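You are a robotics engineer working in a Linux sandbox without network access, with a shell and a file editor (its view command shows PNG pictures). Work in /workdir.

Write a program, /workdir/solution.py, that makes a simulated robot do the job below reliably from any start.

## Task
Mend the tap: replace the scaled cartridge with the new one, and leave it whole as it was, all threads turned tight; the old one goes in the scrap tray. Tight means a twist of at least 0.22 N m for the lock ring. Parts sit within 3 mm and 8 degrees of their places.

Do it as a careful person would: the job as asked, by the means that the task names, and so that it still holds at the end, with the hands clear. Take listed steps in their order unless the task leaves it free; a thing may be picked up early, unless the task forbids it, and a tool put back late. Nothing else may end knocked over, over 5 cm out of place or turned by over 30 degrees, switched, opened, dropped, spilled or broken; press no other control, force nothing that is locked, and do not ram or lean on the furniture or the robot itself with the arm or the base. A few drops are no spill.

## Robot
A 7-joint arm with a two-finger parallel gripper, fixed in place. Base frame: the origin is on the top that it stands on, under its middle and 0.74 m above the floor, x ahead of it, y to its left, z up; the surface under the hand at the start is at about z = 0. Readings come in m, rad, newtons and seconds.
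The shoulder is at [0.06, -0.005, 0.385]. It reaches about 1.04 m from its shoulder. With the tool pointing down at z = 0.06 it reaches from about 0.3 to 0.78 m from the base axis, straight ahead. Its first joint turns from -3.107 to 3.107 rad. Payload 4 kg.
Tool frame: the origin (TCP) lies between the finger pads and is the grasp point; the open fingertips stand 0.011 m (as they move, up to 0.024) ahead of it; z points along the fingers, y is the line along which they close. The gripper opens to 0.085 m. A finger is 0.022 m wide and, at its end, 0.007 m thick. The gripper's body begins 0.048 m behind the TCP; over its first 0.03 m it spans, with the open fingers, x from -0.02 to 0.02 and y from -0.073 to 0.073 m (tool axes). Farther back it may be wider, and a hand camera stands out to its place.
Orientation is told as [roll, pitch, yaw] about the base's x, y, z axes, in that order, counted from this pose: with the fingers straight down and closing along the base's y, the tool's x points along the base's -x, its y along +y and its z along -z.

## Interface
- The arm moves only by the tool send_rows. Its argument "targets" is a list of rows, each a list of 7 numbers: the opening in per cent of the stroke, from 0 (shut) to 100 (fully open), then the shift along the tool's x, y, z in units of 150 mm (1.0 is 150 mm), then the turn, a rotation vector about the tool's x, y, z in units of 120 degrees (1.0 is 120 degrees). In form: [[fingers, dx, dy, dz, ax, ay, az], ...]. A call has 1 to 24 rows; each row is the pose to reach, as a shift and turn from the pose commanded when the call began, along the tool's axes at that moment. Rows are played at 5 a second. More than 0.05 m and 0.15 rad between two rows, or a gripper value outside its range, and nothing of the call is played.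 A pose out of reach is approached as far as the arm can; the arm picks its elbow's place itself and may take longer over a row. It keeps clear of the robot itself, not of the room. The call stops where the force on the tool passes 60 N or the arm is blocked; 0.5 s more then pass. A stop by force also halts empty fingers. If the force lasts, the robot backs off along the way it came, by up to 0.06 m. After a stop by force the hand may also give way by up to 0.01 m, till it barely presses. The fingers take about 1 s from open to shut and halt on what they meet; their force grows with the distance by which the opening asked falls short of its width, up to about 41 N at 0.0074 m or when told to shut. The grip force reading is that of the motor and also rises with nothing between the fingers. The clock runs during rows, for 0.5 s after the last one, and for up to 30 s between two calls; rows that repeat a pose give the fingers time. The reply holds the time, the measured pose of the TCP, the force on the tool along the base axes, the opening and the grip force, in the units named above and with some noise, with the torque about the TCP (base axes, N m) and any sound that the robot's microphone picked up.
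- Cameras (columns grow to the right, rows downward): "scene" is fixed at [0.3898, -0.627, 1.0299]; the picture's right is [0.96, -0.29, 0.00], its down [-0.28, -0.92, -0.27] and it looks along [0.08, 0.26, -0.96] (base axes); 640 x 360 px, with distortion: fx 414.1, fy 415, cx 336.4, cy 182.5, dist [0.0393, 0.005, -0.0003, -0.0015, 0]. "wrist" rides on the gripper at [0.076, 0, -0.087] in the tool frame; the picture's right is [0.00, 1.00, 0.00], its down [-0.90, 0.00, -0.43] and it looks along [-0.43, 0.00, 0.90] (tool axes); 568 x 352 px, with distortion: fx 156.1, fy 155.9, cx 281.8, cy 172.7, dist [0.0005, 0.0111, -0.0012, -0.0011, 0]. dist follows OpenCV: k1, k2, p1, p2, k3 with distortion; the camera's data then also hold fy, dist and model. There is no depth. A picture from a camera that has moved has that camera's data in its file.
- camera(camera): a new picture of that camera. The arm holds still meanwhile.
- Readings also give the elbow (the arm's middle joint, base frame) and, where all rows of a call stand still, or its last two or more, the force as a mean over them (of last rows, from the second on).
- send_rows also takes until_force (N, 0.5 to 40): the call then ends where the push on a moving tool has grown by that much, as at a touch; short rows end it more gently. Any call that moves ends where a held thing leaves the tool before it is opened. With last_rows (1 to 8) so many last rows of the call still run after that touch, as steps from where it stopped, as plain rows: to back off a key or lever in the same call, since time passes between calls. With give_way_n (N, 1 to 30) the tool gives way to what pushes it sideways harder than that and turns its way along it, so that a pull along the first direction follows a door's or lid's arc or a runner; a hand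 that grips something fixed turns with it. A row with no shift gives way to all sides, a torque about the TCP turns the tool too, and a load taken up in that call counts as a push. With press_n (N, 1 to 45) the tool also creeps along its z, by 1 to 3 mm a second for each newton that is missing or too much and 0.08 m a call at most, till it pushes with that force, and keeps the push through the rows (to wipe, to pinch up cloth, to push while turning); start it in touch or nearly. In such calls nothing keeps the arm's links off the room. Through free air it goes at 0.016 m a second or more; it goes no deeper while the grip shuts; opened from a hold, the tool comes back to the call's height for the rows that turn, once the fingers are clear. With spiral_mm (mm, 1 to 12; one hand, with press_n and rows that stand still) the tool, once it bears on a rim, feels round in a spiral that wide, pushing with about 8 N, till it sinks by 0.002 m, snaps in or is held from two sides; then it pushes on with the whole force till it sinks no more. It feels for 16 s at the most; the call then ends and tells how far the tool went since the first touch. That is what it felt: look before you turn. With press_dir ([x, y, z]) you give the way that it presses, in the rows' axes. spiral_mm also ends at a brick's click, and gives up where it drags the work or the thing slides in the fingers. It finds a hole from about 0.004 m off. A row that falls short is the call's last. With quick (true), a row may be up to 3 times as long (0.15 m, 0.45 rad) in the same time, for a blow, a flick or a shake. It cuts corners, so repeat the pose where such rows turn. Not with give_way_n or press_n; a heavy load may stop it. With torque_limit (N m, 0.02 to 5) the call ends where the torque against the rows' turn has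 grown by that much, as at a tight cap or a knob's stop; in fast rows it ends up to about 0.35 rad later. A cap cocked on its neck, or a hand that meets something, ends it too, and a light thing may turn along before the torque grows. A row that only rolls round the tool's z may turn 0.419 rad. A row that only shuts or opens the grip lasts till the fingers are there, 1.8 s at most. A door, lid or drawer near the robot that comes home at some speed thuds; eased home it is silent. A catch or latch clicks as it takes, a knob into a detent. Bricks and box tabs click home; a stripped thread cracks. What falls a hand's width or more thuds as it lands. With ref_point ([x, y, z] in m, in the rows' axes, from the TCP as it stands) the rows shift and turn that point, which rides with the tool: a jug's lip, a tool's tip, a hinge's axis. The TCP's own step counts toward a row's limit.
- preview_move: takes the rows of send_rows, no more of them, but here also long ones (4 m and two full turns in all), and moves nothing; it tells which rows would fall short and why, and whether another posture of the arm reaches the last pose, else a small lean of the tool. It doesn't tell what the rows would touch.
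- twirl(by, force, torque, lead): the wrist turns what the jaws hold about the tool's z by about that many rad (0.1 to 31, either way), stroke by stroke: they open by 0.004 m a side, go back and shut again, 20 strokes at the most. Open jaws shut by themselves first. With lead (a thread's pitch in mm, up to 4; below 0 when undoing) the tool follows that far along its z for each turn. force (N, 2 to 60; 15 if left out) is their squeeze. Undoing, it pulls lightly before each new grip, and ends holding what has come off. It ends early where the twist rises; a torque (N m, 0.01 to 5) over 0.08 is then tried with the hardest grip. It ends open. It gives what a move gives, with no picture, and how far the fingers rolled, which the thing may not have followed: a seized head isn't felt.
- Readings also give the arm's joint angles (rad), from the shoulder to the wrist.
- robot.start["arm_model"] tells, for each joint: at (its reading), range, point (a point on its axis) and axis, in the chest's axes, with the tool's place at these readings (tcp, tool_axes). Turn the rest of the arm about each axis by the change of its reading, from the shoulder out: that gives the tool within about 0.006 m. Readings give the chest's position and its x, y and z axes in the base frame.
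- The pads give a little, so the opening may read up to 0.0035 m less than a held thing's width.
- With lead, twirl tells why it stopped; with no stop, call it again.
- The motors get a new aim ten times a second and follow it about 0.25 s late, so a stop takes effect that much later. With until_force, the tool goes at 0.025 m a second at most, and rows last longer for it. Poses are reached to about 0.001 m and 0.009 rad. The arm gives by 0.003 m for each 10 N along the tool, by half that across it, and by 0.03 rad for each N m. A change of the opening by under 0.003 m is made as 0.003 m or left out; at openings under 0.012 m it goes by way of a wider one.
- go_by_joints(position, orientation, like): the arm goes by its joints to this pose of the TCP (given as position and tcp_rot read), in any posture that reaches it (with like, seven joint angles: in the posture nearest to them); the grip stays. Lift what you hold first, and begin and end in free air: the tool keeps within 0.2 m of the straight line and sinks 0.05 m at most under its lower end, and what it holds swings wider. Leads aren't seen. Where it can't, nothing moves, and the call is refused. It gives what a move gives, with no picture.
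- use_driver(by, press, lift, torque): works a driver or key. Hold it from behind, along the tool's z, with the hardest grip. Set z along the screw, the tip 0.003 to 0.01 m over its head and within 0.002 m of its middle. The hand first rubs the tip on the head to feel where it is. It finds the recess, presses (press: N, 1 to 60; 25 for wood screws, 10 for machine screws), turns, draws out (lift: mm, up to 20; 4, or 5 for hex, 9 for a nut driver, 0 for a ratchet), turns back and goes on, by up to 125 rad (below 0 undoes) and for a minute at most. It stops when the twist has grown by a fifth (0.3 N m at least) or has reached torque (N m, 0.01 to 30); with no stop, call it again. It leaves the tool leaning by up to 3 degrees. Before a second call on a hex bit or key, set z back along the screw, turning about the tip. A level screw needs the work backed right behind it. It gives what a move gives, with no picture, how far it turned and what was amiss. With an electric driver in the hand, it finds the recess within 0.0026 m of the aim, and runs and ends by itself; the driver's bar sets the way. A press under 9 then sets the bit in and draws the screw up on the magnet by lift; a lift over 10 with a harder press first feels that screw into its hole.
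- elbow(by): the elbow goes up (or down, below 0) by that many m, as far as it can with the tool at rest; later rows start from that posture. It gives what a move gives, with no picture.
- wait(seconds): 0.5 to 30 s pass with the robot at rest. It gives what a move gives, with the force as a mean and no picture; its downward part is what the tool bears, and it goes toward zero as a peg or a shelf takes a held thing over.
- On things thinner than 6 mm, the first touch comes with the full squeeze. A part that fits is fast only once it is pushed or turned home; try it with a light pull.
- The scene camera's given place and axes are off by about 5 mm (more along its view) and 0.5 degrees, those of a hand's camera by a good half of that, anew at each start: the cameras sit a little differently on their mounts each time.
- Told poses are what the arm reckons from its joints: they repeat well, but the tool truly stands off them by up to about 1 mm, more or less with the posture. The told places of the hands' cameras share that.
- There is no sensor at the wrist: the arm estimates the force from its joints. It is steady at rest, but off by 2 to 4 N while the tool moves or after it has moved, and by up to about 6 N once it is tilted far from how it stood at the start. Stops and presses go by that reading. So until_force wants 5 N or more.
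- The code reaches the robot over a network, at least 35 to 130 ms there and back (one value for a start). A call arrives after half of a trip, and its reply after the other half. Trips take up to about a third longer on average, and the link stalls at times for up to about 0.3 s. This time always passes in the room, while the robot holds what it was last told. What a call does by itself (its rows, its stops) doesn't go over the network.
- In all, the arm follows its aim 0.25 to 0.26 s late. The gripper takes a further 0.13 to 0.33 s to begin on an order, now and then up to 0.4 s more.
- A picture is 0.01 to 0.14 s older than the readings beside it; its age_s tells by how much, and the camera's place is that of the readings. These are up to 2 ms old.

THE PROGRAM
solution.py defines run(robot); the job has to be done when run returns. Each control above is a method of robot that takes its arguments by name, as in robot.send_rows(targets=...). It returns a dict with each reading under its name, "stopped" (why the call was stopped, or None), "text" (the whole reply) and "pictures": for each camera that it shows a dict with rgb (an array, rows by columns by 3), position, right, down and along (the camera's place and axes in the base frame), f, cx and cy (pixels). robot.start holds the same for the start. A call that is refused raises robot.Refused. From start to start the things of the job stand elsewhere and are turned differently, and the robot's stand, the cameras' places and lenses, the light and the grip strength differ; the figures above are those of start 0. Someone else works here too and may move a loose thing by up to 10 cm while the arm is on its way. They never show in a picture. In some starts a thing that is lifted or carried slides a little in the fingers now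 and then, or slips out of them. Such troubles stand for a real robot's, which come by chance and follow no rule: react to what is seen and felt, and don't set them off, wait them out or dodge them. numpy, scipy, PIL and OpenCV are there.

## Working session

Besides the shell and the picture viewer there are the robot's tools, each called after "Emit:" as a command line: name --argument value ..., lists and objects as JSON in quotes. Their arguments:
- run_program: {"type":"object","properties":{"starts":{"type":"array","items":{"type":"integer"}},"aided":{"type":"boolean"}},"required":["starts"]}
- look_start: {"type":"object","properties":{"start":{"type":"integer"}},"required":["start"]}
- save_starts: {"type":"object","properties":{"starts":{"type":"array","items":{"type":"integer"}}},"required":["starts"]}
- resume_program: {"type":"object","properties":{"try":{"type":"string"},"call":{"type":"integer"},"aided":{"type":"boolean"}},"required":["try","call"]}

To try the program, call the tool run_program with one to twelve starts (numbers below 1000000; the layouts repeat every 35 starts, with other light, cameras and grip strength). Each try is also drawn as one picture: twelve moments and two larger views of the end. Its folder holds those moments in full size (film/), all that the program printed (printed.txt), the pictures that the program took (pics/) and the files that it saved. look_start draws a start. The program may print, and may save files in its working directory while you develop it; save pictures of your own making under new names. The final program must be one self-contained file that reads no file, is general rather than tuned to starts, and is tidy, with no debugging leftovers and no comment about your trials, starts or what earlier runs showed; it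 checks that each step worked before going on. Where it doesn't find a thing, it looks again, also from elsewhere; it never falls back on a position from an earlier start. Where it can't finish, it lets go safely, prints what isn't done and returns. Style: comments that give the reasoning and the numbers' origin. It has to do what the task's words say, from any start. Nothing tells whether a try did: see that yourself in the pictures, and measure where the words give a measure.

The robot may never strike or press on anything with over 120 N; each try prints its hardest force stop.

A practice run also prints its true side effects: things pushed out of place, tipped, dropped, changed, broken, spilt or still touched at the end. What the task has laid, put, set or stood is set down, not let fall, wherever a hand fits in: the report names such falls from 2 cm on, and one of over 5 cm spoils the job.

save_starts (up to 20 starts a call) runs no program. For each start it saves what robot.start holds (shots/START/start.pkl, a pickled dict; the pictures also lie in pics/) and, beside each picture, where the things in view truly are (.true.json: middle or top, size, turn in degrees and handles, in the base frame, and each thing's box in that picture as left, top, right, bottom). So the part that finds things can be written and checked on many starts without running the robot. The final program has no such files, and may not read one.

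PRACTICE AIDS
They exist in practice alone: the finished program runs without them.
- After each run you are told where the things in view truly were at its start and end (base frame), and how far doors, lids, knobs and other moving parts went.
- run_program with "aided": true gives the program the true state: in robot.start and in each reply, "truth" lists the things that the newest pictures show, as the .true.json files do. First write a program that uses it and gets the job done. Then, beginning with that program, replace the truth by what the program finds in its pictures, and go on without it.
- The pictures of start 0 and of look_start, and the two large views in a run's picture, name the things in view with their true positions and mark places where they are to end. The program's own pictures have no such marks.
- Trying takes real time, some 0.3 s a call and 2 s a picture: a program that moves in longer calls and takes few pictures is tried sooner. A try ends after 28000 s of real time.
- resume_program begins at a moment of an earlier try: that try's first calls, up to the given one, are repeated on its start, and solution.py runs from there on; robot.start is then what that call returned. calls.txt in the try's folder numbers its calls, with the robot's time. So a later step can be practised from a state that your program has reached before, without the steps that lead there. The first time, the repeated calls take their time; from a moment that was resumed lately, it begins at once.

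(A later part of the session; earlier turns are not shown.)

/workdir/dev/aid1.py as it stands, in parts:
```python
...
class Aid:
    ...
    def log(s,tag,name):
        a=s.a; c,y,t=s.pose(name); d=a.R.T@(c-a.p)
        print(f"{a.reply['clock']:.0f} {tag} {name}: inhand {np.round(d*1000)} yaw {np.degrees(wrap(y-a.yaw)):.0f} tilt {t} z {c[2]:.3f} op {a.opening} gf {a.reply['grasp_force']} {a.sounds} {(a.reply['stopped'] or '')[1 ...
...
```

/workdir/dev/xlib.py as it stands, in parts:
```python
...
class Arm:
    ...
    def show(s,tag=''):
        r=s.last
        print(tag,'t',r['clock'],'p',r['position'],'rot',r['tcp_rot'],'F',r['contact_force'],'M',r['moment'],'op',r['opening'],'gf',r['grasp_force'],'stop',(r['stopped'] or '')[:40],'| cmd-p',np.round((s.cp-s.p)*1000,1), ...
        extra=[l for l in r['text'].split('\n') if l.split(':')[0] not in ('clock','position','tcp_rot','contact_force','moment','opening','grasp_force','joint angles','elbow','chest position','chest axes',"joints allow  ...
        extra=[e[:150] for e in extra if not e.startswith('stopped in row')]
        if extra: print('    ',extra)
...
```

```bash
cd /workdir; cat > dev/sum1.py <<'E'
import sys,re,glob,numpy as np
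for d in sys.argv[1:]:
    print('==',d); prev=None
    for l in open(d+'/log.txt'):
        m=re.match(r'(\d+) (\w+) ([\w ]+): inhand \[(.*?)\] yaw (-?\d+) tilt (\d+) z (\S+) op (\S+) gf (\S+) (.*)',l)
        if m:
            v=np.array(m[4].split(),float); cur=(m[3],v,int(m[5]),int(m[6]),m[2])
            if prev and prev[0]==cur[0] and m[2] not in('grip','left') and (np.abs(v-prev[1]).max()>2.1 or abs((cur[2]-prev[2]+180)%360-180)>2 or abs(cur[3]-prev[3])>1):
                print(' ',m[1],m[3],prev[4],'->',m[2],prev[1],v,'yaw',prev[2],cur[2],'tilt',cur[3],m[8],m[10][:60])
            elif 'SHORT' in l: print(' ',l[:50],'SHORT')
            prev=cur
        elif l.startswith(('MOVED','push','old','shift','tight')): print(' ',l.strip()[:75]) if not l.startswith('old yaw - tap yaw 0.0') else 0
E
python3 dev/sum1.py runs/022_* | sed -e 's/stopped in row//; s/the torque grew by the amount a//'
```

```text
== runs/022_start1
  212 lock ring over -> low [ 0. -0. 14.] [-0.  0. 15.] yaw -113 -116 tilt 0 0.0475 []  
  241 scaled cartridge clear -> up [-0. -0. 30.] [-1.  1. 33.] yaw -147 -146 tilt 0 0.0238 []  
  276 cartridge grip -> up [-10.   0.  28.] [-68.  -6. 182.] yaw 49 72 tilt 0 0.0 [] 5: the held thing left the tool; the commanded pose is  
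  280 cartridge up -> over [-68.  -6. 182.] [-107. -586.  194.] yaw 72 125 tilt 0 0.0 []  
  282 cartridge over -> low [-107. -586.  194.] [ -44. -586.   29.] yaw 125 125 tilt 0 0.0 []  
== runs/022_start11
  39 tap lever over -> low [-1. -0. 11.] [-1.  0. 12.] yaw 180 -179 tilt 3 0.0463 []  
  67 dome shroud up -> over [-0.  0. 10.] [ 0. -0.  9.] yaw -124 -118 tilt 0 0.0552 []  
  291 cartridge over -> above [ 1.  0. 41.] [ 0.  0. 44.] yaw -90 -90 tilt 0 0.0088 []  
  tight 6  11:  -1.2901653072362
  push 6 [-1.65  4.44 20.49] 0.1648 ['snap']
  517 tap lever up -> over [-0.  0. 10.] [-1.  0. 12.] yaw 180 179 tilt 3 0.0463 []  
  525 tap lever above -> down [-0. -1. 12.] [-1. -0. 11.] yaw 179 179 tilt 1 0.0463 [] 13: the force on the tool changed by as much as was ask 
  push 4 [-2.64  4.98 18.07] 0.1982 ['snap']
== runs/022_start12
  tight 6  10:  -1.0820129999831
  shift [ 0.0008  0.001  -0.0114]
  push 7 [-0.44  4.16 16.97] 0.1659 []
  push 4 [ 0.02  3.85 18.28] 0.1985 ['snap']
== runs/022_start15
  57 dome shroud up -> over [ 1. -0. 10.] [1. 0. 9.] yaw -124 -118 tilt 1 0.0552 []  
  tight 6  11:  -1.2489959999973
  push 6 [ 0.06  2.58 16.98] 0.1614 ['snap']
  push 5 [-0.41  9.14 22.39] 0.198 ['snap']
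== runs/022_start18
  shift [-0.00171303 -0.00069046 -0.0407    ]
  tight 6  10:  -1.0781973072195
  push 5 [-2.52  3.41 20.96] 0.1661 ['snap']
  push 4 [-2.6   3.27 20.83] 0.1986 ['snap']
== runs/022_start2
  old yaw - tap yaw -0.9999999999999887
  MOVED cartridge [ 0.04115412 -0.02997004  0.        ]
  shift [-0.0010963   0.00111472 -0.04      ]
  tight 6  10:  -1.0961743069797
  push 5 [-1.09  4.39 16.96] 0.1642 ['snap']
  push 4 [-1.55  6.79 18.6 ] 0.1986 ['snap']
== runs/022_start21
  tight 3  18:  -2.1400060001820
  push 5 [-3.18 -2.25 24.05] 0.1684 ['snap']
  push 5 [-2.2  -6.34 21.62] 0.1985 ['snap']
== runs/022_start25
  shift [ 0.00055811 -0.00178654 -0.0405    ]
  tight 0  7: s -0.6220099999716
  push 7 [-2.84 -1.05  2.01] 0.1733 []
  push 7 [-5.13 -2.86 21.25] 0.1973 []
== runs/022_start3
  tight 6  9: s -0.9410060000139
  push 5 [-1.48  7.61 20.7 ] 0.1684 ['snap']
  push 6 [ 0.66  9.93 23.82] 0.1978 ['snap']
== runs/022_start32
  shift [ 0.001   0.0008 -0.0148]
  tight 6  11:  -1.1731893071822
  push 7 [-0.3   0.41 17.1 ] 0.1641 []
  561 tap lever grip -> up [-0. -1. 11.] [ 1. -1. 13.] yaw -179 -179 tilt 3 0.0468 []  
  push 6 [-1.56  3.18 20.29] 0.1989 ['snap']
== runs/022_start4
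  tight 3  10:  -1.1192093073705
  push 7 [ 1.32  4.27 19.99] 0.164 []
  push 5 [-2.22  4.77 18.07] 0.1984 ['snap']
== runs/022_start6
  67 dome shroud over -> low [ 1. -0. 10.] [ 0.  1. 10.] yaw -140 -136 tilt 0 0.0549 []  
  228 scaled cartridge grip -> pulled [-6.  0. 30.] [-7.  1. 36.] yaw -140 -144 tilt 0 0.0236 []  
  270 low cartridge: inhand [-10.  -0.  28.] yaw 22  SHORT
  273 touch cartridge: inhand [-10.  -0.  28.] yaw 2 SHORT
  298 cartridge grip -> up [-0.  0. 55.] [ -3.  -2. 233.] yaw -86 -86 tilt 90 0.0 []  
  305 cartridge up -> over [ -3.  -2. 233.] [ 15. 406. 234.] yaw -86 6 tilt 90 0.0 []  
  309 cartridge over -> above [ 15. 406. 234.] [ 13. 408. 208.] yaw 6 6 tilt 90 0.0 []  
```

```bash
cd /workdir; for s in 4 21 25 32 15; do echo == $s; grep -E -A1 "^tight" runs/022_start$s/log.txt | cut -c1-200 | grep -v "^--" | sed 's/stopped in row//; s/np.float64//'; grep -E "^stroke" runs/022_start$s/log.txt | cut -c1-40| tr '\n' ';'; echo; done; grep -E "(down|above) (cartridge|lock)" runs/022_start25/log.txt | cut -c1-100; grep -A4 "grip cartridge" runs/022_start1/log.txt | cut -c1-150 | head -3; grep -h "left dome" runs/022*/log.txt | cut -c1-100 | awk 'NR%2==0' | head -12; grep -h "grip tap lever" runs/022*/log.txt | awk '{print $(NF-1)}' | tr '\n' ' '
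```

```text
== 4
tight 3  10: the torque grew by the amount a -1.119209307370589 (array([ 0.098, -0.474,  0.158]), (0.7330382858376184), 0)
[(-5, 0.06), (-1, 0.11), (0, 0.02), (-3, 0.06), (1, -0.02), (4, 0.02), (1, -0.03), (2, 0.08)] []
stroke 5 2.4 [ 1.24 -3.33 -7.74] (array(;stroke 6 1.9 [ 3.06 -3.71 -2.9 ] (array(;stroke 7 -0.2 [ 1.04 -1.19 -1.61] (array;
== 21
tight 3  18: the torque grew by the amount a -2.140006000182003 (array([0.387, 0.325, 0.157]), (-1.1344640137963142), 0)
[(4, 0.14), (1, 0.15), (7, 0.2), (6, 0.16), (4, 0.0), (4, 0.11), (8, 0.1), (5, 0.1)] []
stroke 5 2.8 [ 1.66 -1.93 -4.71] (array(;stroke 6 0.9 [ 0.74 -0.14 -0.4 ] (array(;
== 25
tight 0  7: the torque grew by the amount as -0.6220099999716657 (array([0.373, 0.381, 0.16 ]), (2.8099800957108707), 0)
[(-1, 0.14), (-2, 0.21), (1, 0.19), (0, 0.08), (4, 0.0), (2, 0.1), (1, -0.01), (5, 0.04)] []
stroke 5 3.2 [-0.22  3.89 -6.3 ] (array(;stroke 6 0.4 [-1.72  0.71 -0.25] (array(;
== 32
tight 6  11: the torque grew by the amount a -1.173189307182252 (array([ 0.172, -0.569,  0.155]), (-2.6179938779914944), 0)
[(21, 0.64), (24, 0.78), (26, 0.54), (29, 0.85), (31, 0.96), (33, 0.99), (29, 0.84), (31, 0.84)] []
stroke 5 3.3 [-0.74 -5.95 -1.74] (array(;stroke 6 2.6 [-0.04 -5.59 -0.49] (array(;stroke 7 0.6 [ 0.81 -4.65 -1.87] (array(;
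== 15
tight 6  11: the torque grew by the amount a -1.2489959999973335 (array([ 0.062, -0.468,  0.155]), (1.3089969389957472), 0)
[(19, 0.48), (21, 0.33), (22, 0.42), (25, 0.14), (25, 0.71), (22, 0.4), (29, 0.81), (33, 0.8)] []
stroke 5 2.6 [ 0.34 -1.41 -6.29] (array(;stroke 6 1.0 [ 2.6   2.22 -1.84] (array(;
290 above cartridge: inhand [-1.  1. 41.] yaw -180 tilt 0 z 0.196 op 0.0087 gf 28.6 []  
296 down cartridge: inhand [-1.  1. 41.] yaw -180 tilt 0 z 0.157 op 0.0087 gf 29.1 [] 22: the force 
324 above lock ring: inhand [-0. -0. 14.] yaw -121 tilt 1 z 0.204 op 0.0468 gf 28.6 []  
330 down lock ring: inhand [-0.  0. 15.] yaw -121 tilt 0 z 0.160 op 0.0468 gf 28.5 [] 24: the force 
274 grip cartridge: inhand [-10.   0.  28.] yaw 49 tilt 1 z 0.043 op 0.0241 gf 30.1 []  
spot [-0.28701099 -0.30250351] 0.0700000000000002
276 up cartridge: inhand [-68.  -6. 182.] yaw 72 tilt 0 z 0.043 op 0.0 gf 24.0 [] 5: the held thing left the tool; the commanded pose is  
73 left dome shroud: inhand [ 1. -1. 10.] yaw -118 tilt 0 z 0.022 op 0.0799 gf 0.1 []  
71 left dome shroud: inhand [ 0. -1. 11.] yaw -141 tilt 0 z 0.022 op 0.0804 gf 0.1 []  
63 left dome shroud: inhand [ 0. -0. 10.] yaw -118 tilt 0 z 0.022 op 0.0804 gf 0.1 []  
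66 left dome shroud: inhand [-1.  0. 10.] yaw -107 tilt 0 z 0.022 op 0.0799 gf 0.1 []  
63 left dome shroud: inhand [ 0. -0. 10.] yaw -138 tilt 0 z 0.022 op 0.0799 gf 0.1 []  
78 left dome shroud: inhand [-0. -0. 10.] yaw -135 tilt 0 z 0.022 op 0.0808 gf 0.0 []  
74 left dome shroud: inhand [-1.  0. 10.] yaw -157 tilt 0 z 0.022 op 0.0809 gf 0.1 []  
69 left dome shroud: inhand [ 0. -0. 10.] yaw -138 tilt 0 z 0.022 op 0.0809 gf 0.0 []  
67 left dome shroud: inhand [ 0. -0.  9.] yaw -173 tilt 0 z 0.022 op 0.0804 gf 0.0 []  
66 left dome shroud: inhand [-0.  0. 10.] yaw -129 tilt 0 z 0.022 op 0.0803 gf 0.0 []  
71 left dome shroud: inhand [ 1.  0. 11.] yaw -136 tilt 0 z 0.022 op 0.0809 gf 0.0 []  
30.0 32.0 32.2 31.4 31.7 26.5 26.7 34.7 34.7 26.3 26.2 28.6 28.6 27.0 28.6 40.8 40.6 29.6 29.0 27.1 26.8 39.5 
```

```bash
cd /workdir; cat > dev/db.py <<'E'
import pickle,cv2,numpy as np,glob,sys
def load(d): return pickle.load(open(d+'/db.pkl','rb'))
def grid(ims,nc,out='/workdir/pics/z.png'):
    ims=list(ims)
    while len(ims)%nc: ims.append(ims[0]*0)
    cv2.imwrite(out,np.vstack([np.hstack(ims[i:i+nc]) for i in range(0,len(ims),nc)]))
def crop(rgb,box,sc,label=''):
    x0,y0,x1,y1=box
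    im=cv2.resize(np.ascontiguousarray(rgb[y0:y1,x0:x1,::-1]),None,fx=sc,fy=sc,interpolation=cv2.INTER_CUBIC)
    if label: cv2.putText(im,label,(3,14),0,0.5,(0,255,255),1)
    return im
E
python3 - <<'E'
import sys; sys.path.insert(0,'dev')
from db import *
ims=[]
for d in sorted(glob.glob('runs/022*'))[:6]:
    D=load(d)
    ims+=[crop(P['rgb'],(152,50,412,270),1.4,d[-7:]) for P in D if P['tag']=='cal']
grid(ims,4)
E
```

```text
(no output)
```

View /workdir/pics/z.png

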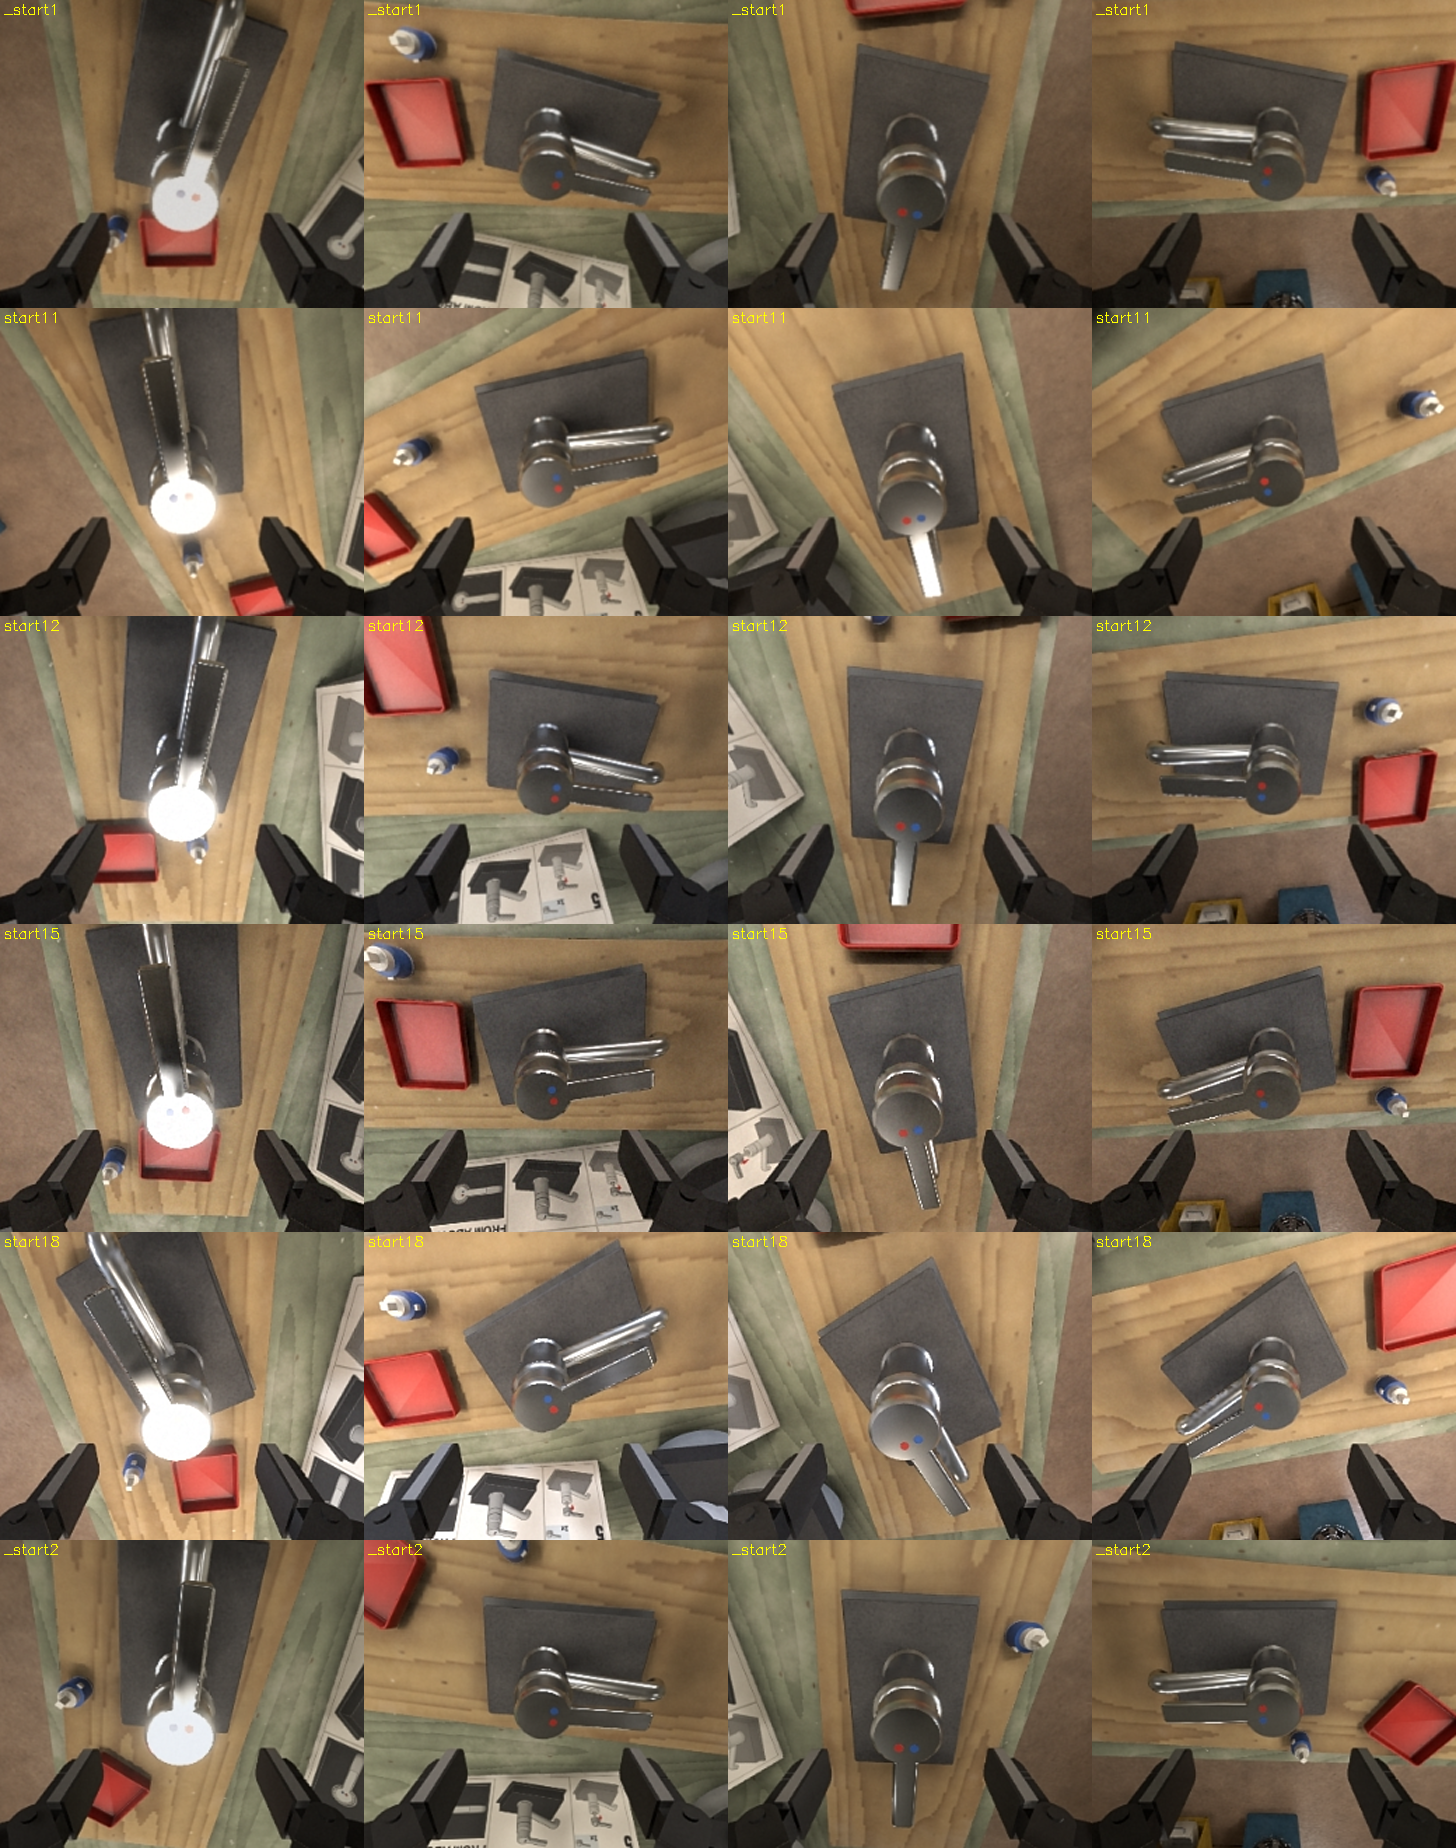

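```bash
cd /workdir
python3 - <<'E'
import sys; sys.path.insert(0,'dev')
from db import *
ims=[]
for name in ('dome shroud','lock ring','tap lever','cartridge'):
  for d in ('runs/022_start11','runs/022_start32'):
    D=load(d)
    for t in ('high','hover','around','grip','above','seated'):
        P=[P for P in D if P['tag']==t+' '+name][-1]
        ims.append(crop(P['rgb'],(222,135,342,250) if t!='high' else (222,70,342,185),2,t))
grid(ims,6)
E
```

```text
(no output)
```

View /workdir/pics/z.png

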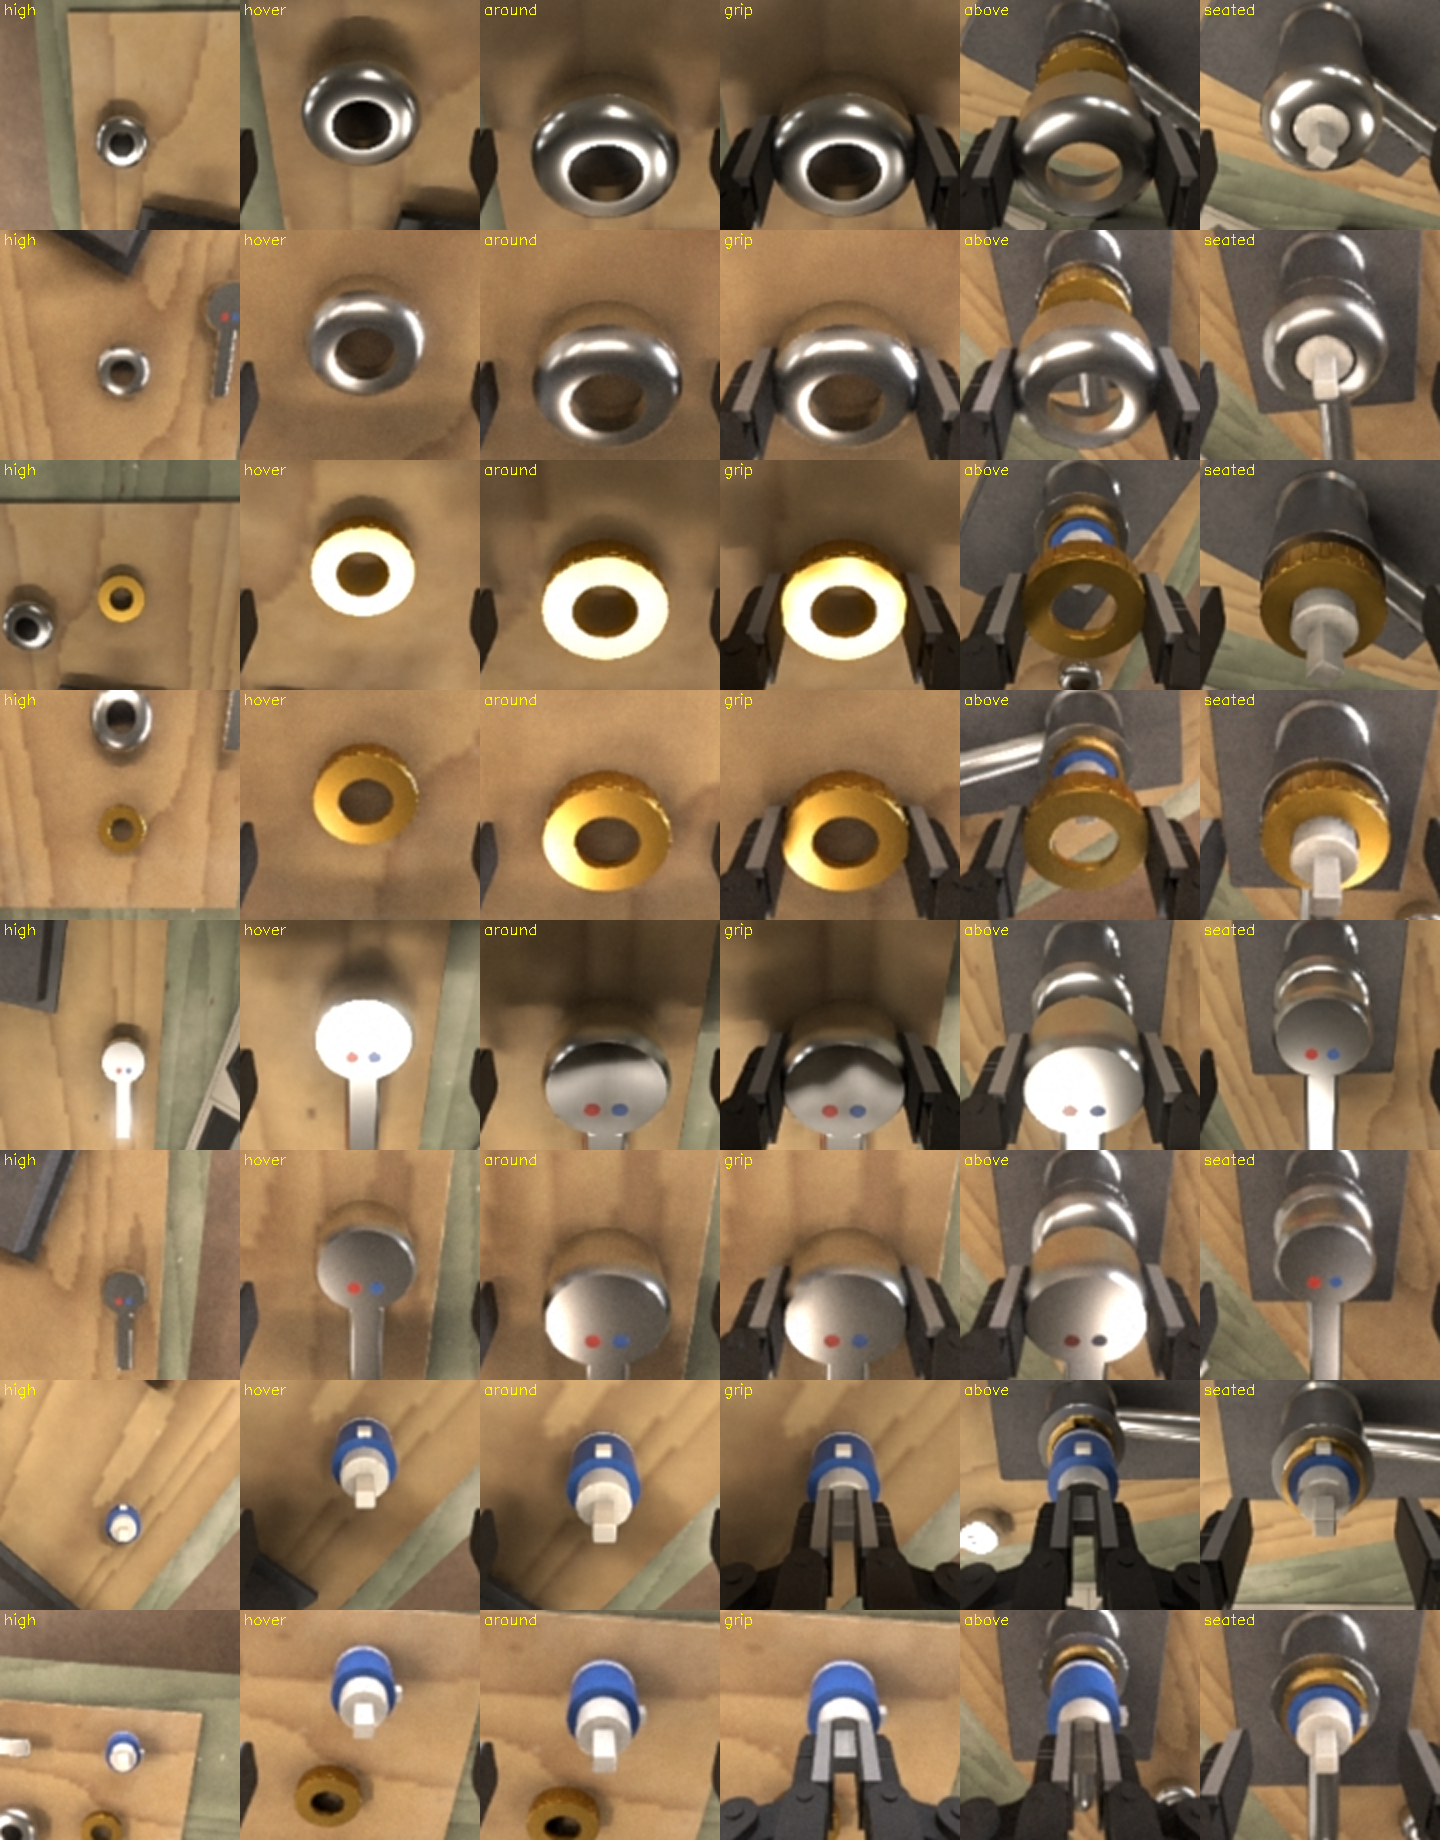

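```bash
cd /workdir && ls && cat dev/src/00_head.py dev/src/10_arm.py
```

```text
dev
pics
runs
shots
solution.py
start0
tab.py
import cv2
import numpy as np
from scipy import ndimage
from scipy.optimize import least_squares
from scipy.spatial.transform import Rotation

UP = np.array([0.0, 0.0, 1.0])
STROKE = 0.085
BOARD_Z = 0.009
BOARD_HALF = np.array([0.42, 0.15])


class Trouble(Exception):
    """A step has not worked and cannot be made good."""


def wrap(angle):
    """The same angle within -pi..pi."""
    return (angle + np.pi) % (2 * np.pi) - np.pi


def heading(angle):
    return np.array([np.cos(angle), np.sin(angle)])


def spin(yaw):
    """Rotation about the vertical."""
    return Rotation.from_euler("z", yaw).as_matrix()


def at(xy, z):
    return np.array([xy[0], xy[1], z], float)


FINGERS_DOWN = np.diag([-1.0, 1.0, -1.0])


def attitude(yaw, lean=0.0):
    """Tool axes: fingers down, leaned about the closing line towards the camera's side.

    The camera then stands on the side opposite to heading(yaw)."""
    return spin(yaw) @ Rotation.from_euler("y", lean).as_matrix() @ FINGERS_DOWN


class Arm:
    """Moves the tool in base coordinates and keeps the latest readings."""

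    ROW_STEP, ROW_TURN = 0.04, 0.13     # just inside a row's limits of 0.05 m and 0.15 rad
    ROWS = 24

    def __init__(self, robot):
        self.robot = robot
        self.sounds = []
        self._note(robot.start)
        self.resync()
        self.fingers = 100.0
        model = robot.start["arm_model"]
        self.axis = np.array(robot.start["chest position"][:2]) + model["point"][0][:2]

    def _note(self, reply):
        self.reply = reply
        self.p = np.array(reply["position"], float)
        self.R = Rotation.from_euler("xyz", reply["tcp_rot"]).as_matrix() @ FINGERS_DOWN
        self.opening = reply["opening"]
        self.force = np.array(reply.get("mean force", reply["contact_force"]), float)
        self.sounds += [line[7:] for line in reply["text"].splitlines() if line.startswith("heard: ")]

    def resync(self):
        """Take the measured pose as the commanded one, which the robot does not tell."""
        self.aim_p, self.aim_R = self.p.copy(), self.R.copy()

    @property
    def yaw(self):
        return np.arctan2(-self.R[0, 1], self.R[1, 1])

    @property
    def lean(self):
        return np.arcsin(np.clip(self.R[2, 0], -1, 1))

    def bearing(self, xy):
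        return np.arctan2(xy[1] - self.axis[1], xy[0] - self.axis[0])

    def radius(self, xy):
        return np.hypot(xy[0] - self.axis[0], xy[1] - self.axis[1])

    def winding(self, xy, yaw):
        """The last joint's angle, roughly, for this yaw: 0 with the camera away from the base."""
        return wrap(yaw - self.bearing(xy) - np.pi)

    def play(self, poses, **options):
        """Run through (position, axes) poses; False if a call stopped or fell short."""
        for first in range(0, len(poses), self.ROWS):
            part = poses[first:first + self.ROWS]
            rows = [[self.fingers, *(self.aim_R.T @ (p - self.aim_p) / 0.15),
                     *(Rotation.from_matrix(self.aim_R.T @ R).as_rotvec() / np.radians(120))] for p, R in part]
            self._note(self.robot.send_rows(targets=np.array(rows, float).tolist(), **options))
            if self.reply["stopped"] or "out of reach" in self.reply["text"]:
                self.resync()
                return False
            self.aim_p, self.aim_R = part[-1]
        return True

    def line(self, p=None, R=None, step=ROW_STEP, turn=ROW_TURN, rest=0, **options):
        """Go straight to a pose, then stand still for `rest` rows."""
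        p = self.aim_p if p is None else np.asarray(p, float)
        R = self.aim_R if R is None else R
        twist = Rotation.from_matrix(R @ self.aim_R.T).as_rotvec()
        n = max(1, int(np.ceil(max(np.linalg.norm(p - self.aim_p) / step, np.linalg.norm(twist) / turn))))
        poses = [(self.aim_p + (p - self.aim_p) * s, Rotation.from_rotvec(twist * s).as_matrix() @ self.aim_R)
                 for s in np.arange(1, n + 1) / n]
        return self.play(poses + poses[-1:] * rest, **options)

    def rise(self, by, **options):
        return self.line(self.aim_p + by * UP, **options)

    def swing(self, p, yaw, lean=0.0):
        """Go straight to p in free air, turning the way that keeps the last joint off its ends."""
        self.resync()
        p0, lean0, joint = self.p, self.lean, self.reply["joint angles"][6]
        w0 = joint + wrap(self.winding(p0, self.yaw) - joint)
        w1 = self.winding(p, yaw)
        sweep = wrap(self.bearing(p) - self.bearing(p0))
        turn = abs(w1 - w0) + abs(sweep) + abs(lean - lean0)
        n = max(1, int(np.ceil(max(np.linalg.norm(p - p0) / self.ROW_STEP, turn / self.ROW_TURN))))
        poses = []
        for s in np.arange(1, n + 1) / n:
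            facing = self.bearing(p0) + sweep * s + np.pi + w0 + (w1 - w0) * s
            poses.append((p0 + (p - p0) * s, attitude(facing, lean0 + (lean - lean0) * s)))
        # A call's turns are counted from its first pose, so each must stay under half a turn.
        return all(self.play(poses[i:i + 20]) for i in range(0, n, 20))

    def settle(self, p, R, point=np.zeros(3), within=0.0003, tries=6):
        """Trim the aim till `point` (tool axes) is where the pose (p, R) would have it.

        The joints stick within about 0.5 mm, so only part of the error is added each time."""
        goal = p + R @ point
        for _ in range(tries):
            error = goal - (self.p + self.R @ point)
            tilt = Rotation.from_matrix(R @ self.R.T).as_rotvec()
            if np.hypot(*error[:2]) < within and abs(error[2]) < 2.5 * within and np.linalg.norm(tilt) < 0.009:
                break
            turned = Rotation.from_rotvec(0.4 * tilt).as_matrix() @ self.aim_R
            self.line(self.aim_p + 0.6 * error + (self.aim_R - turned) @ point, turned)

    def open_to(self, width):
        self.fingers = float(np.clip(100 * width / STROKE, 0, 100))
        self.line(rest=2)

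    def shut(self):
        self.open_to(0.0)
```

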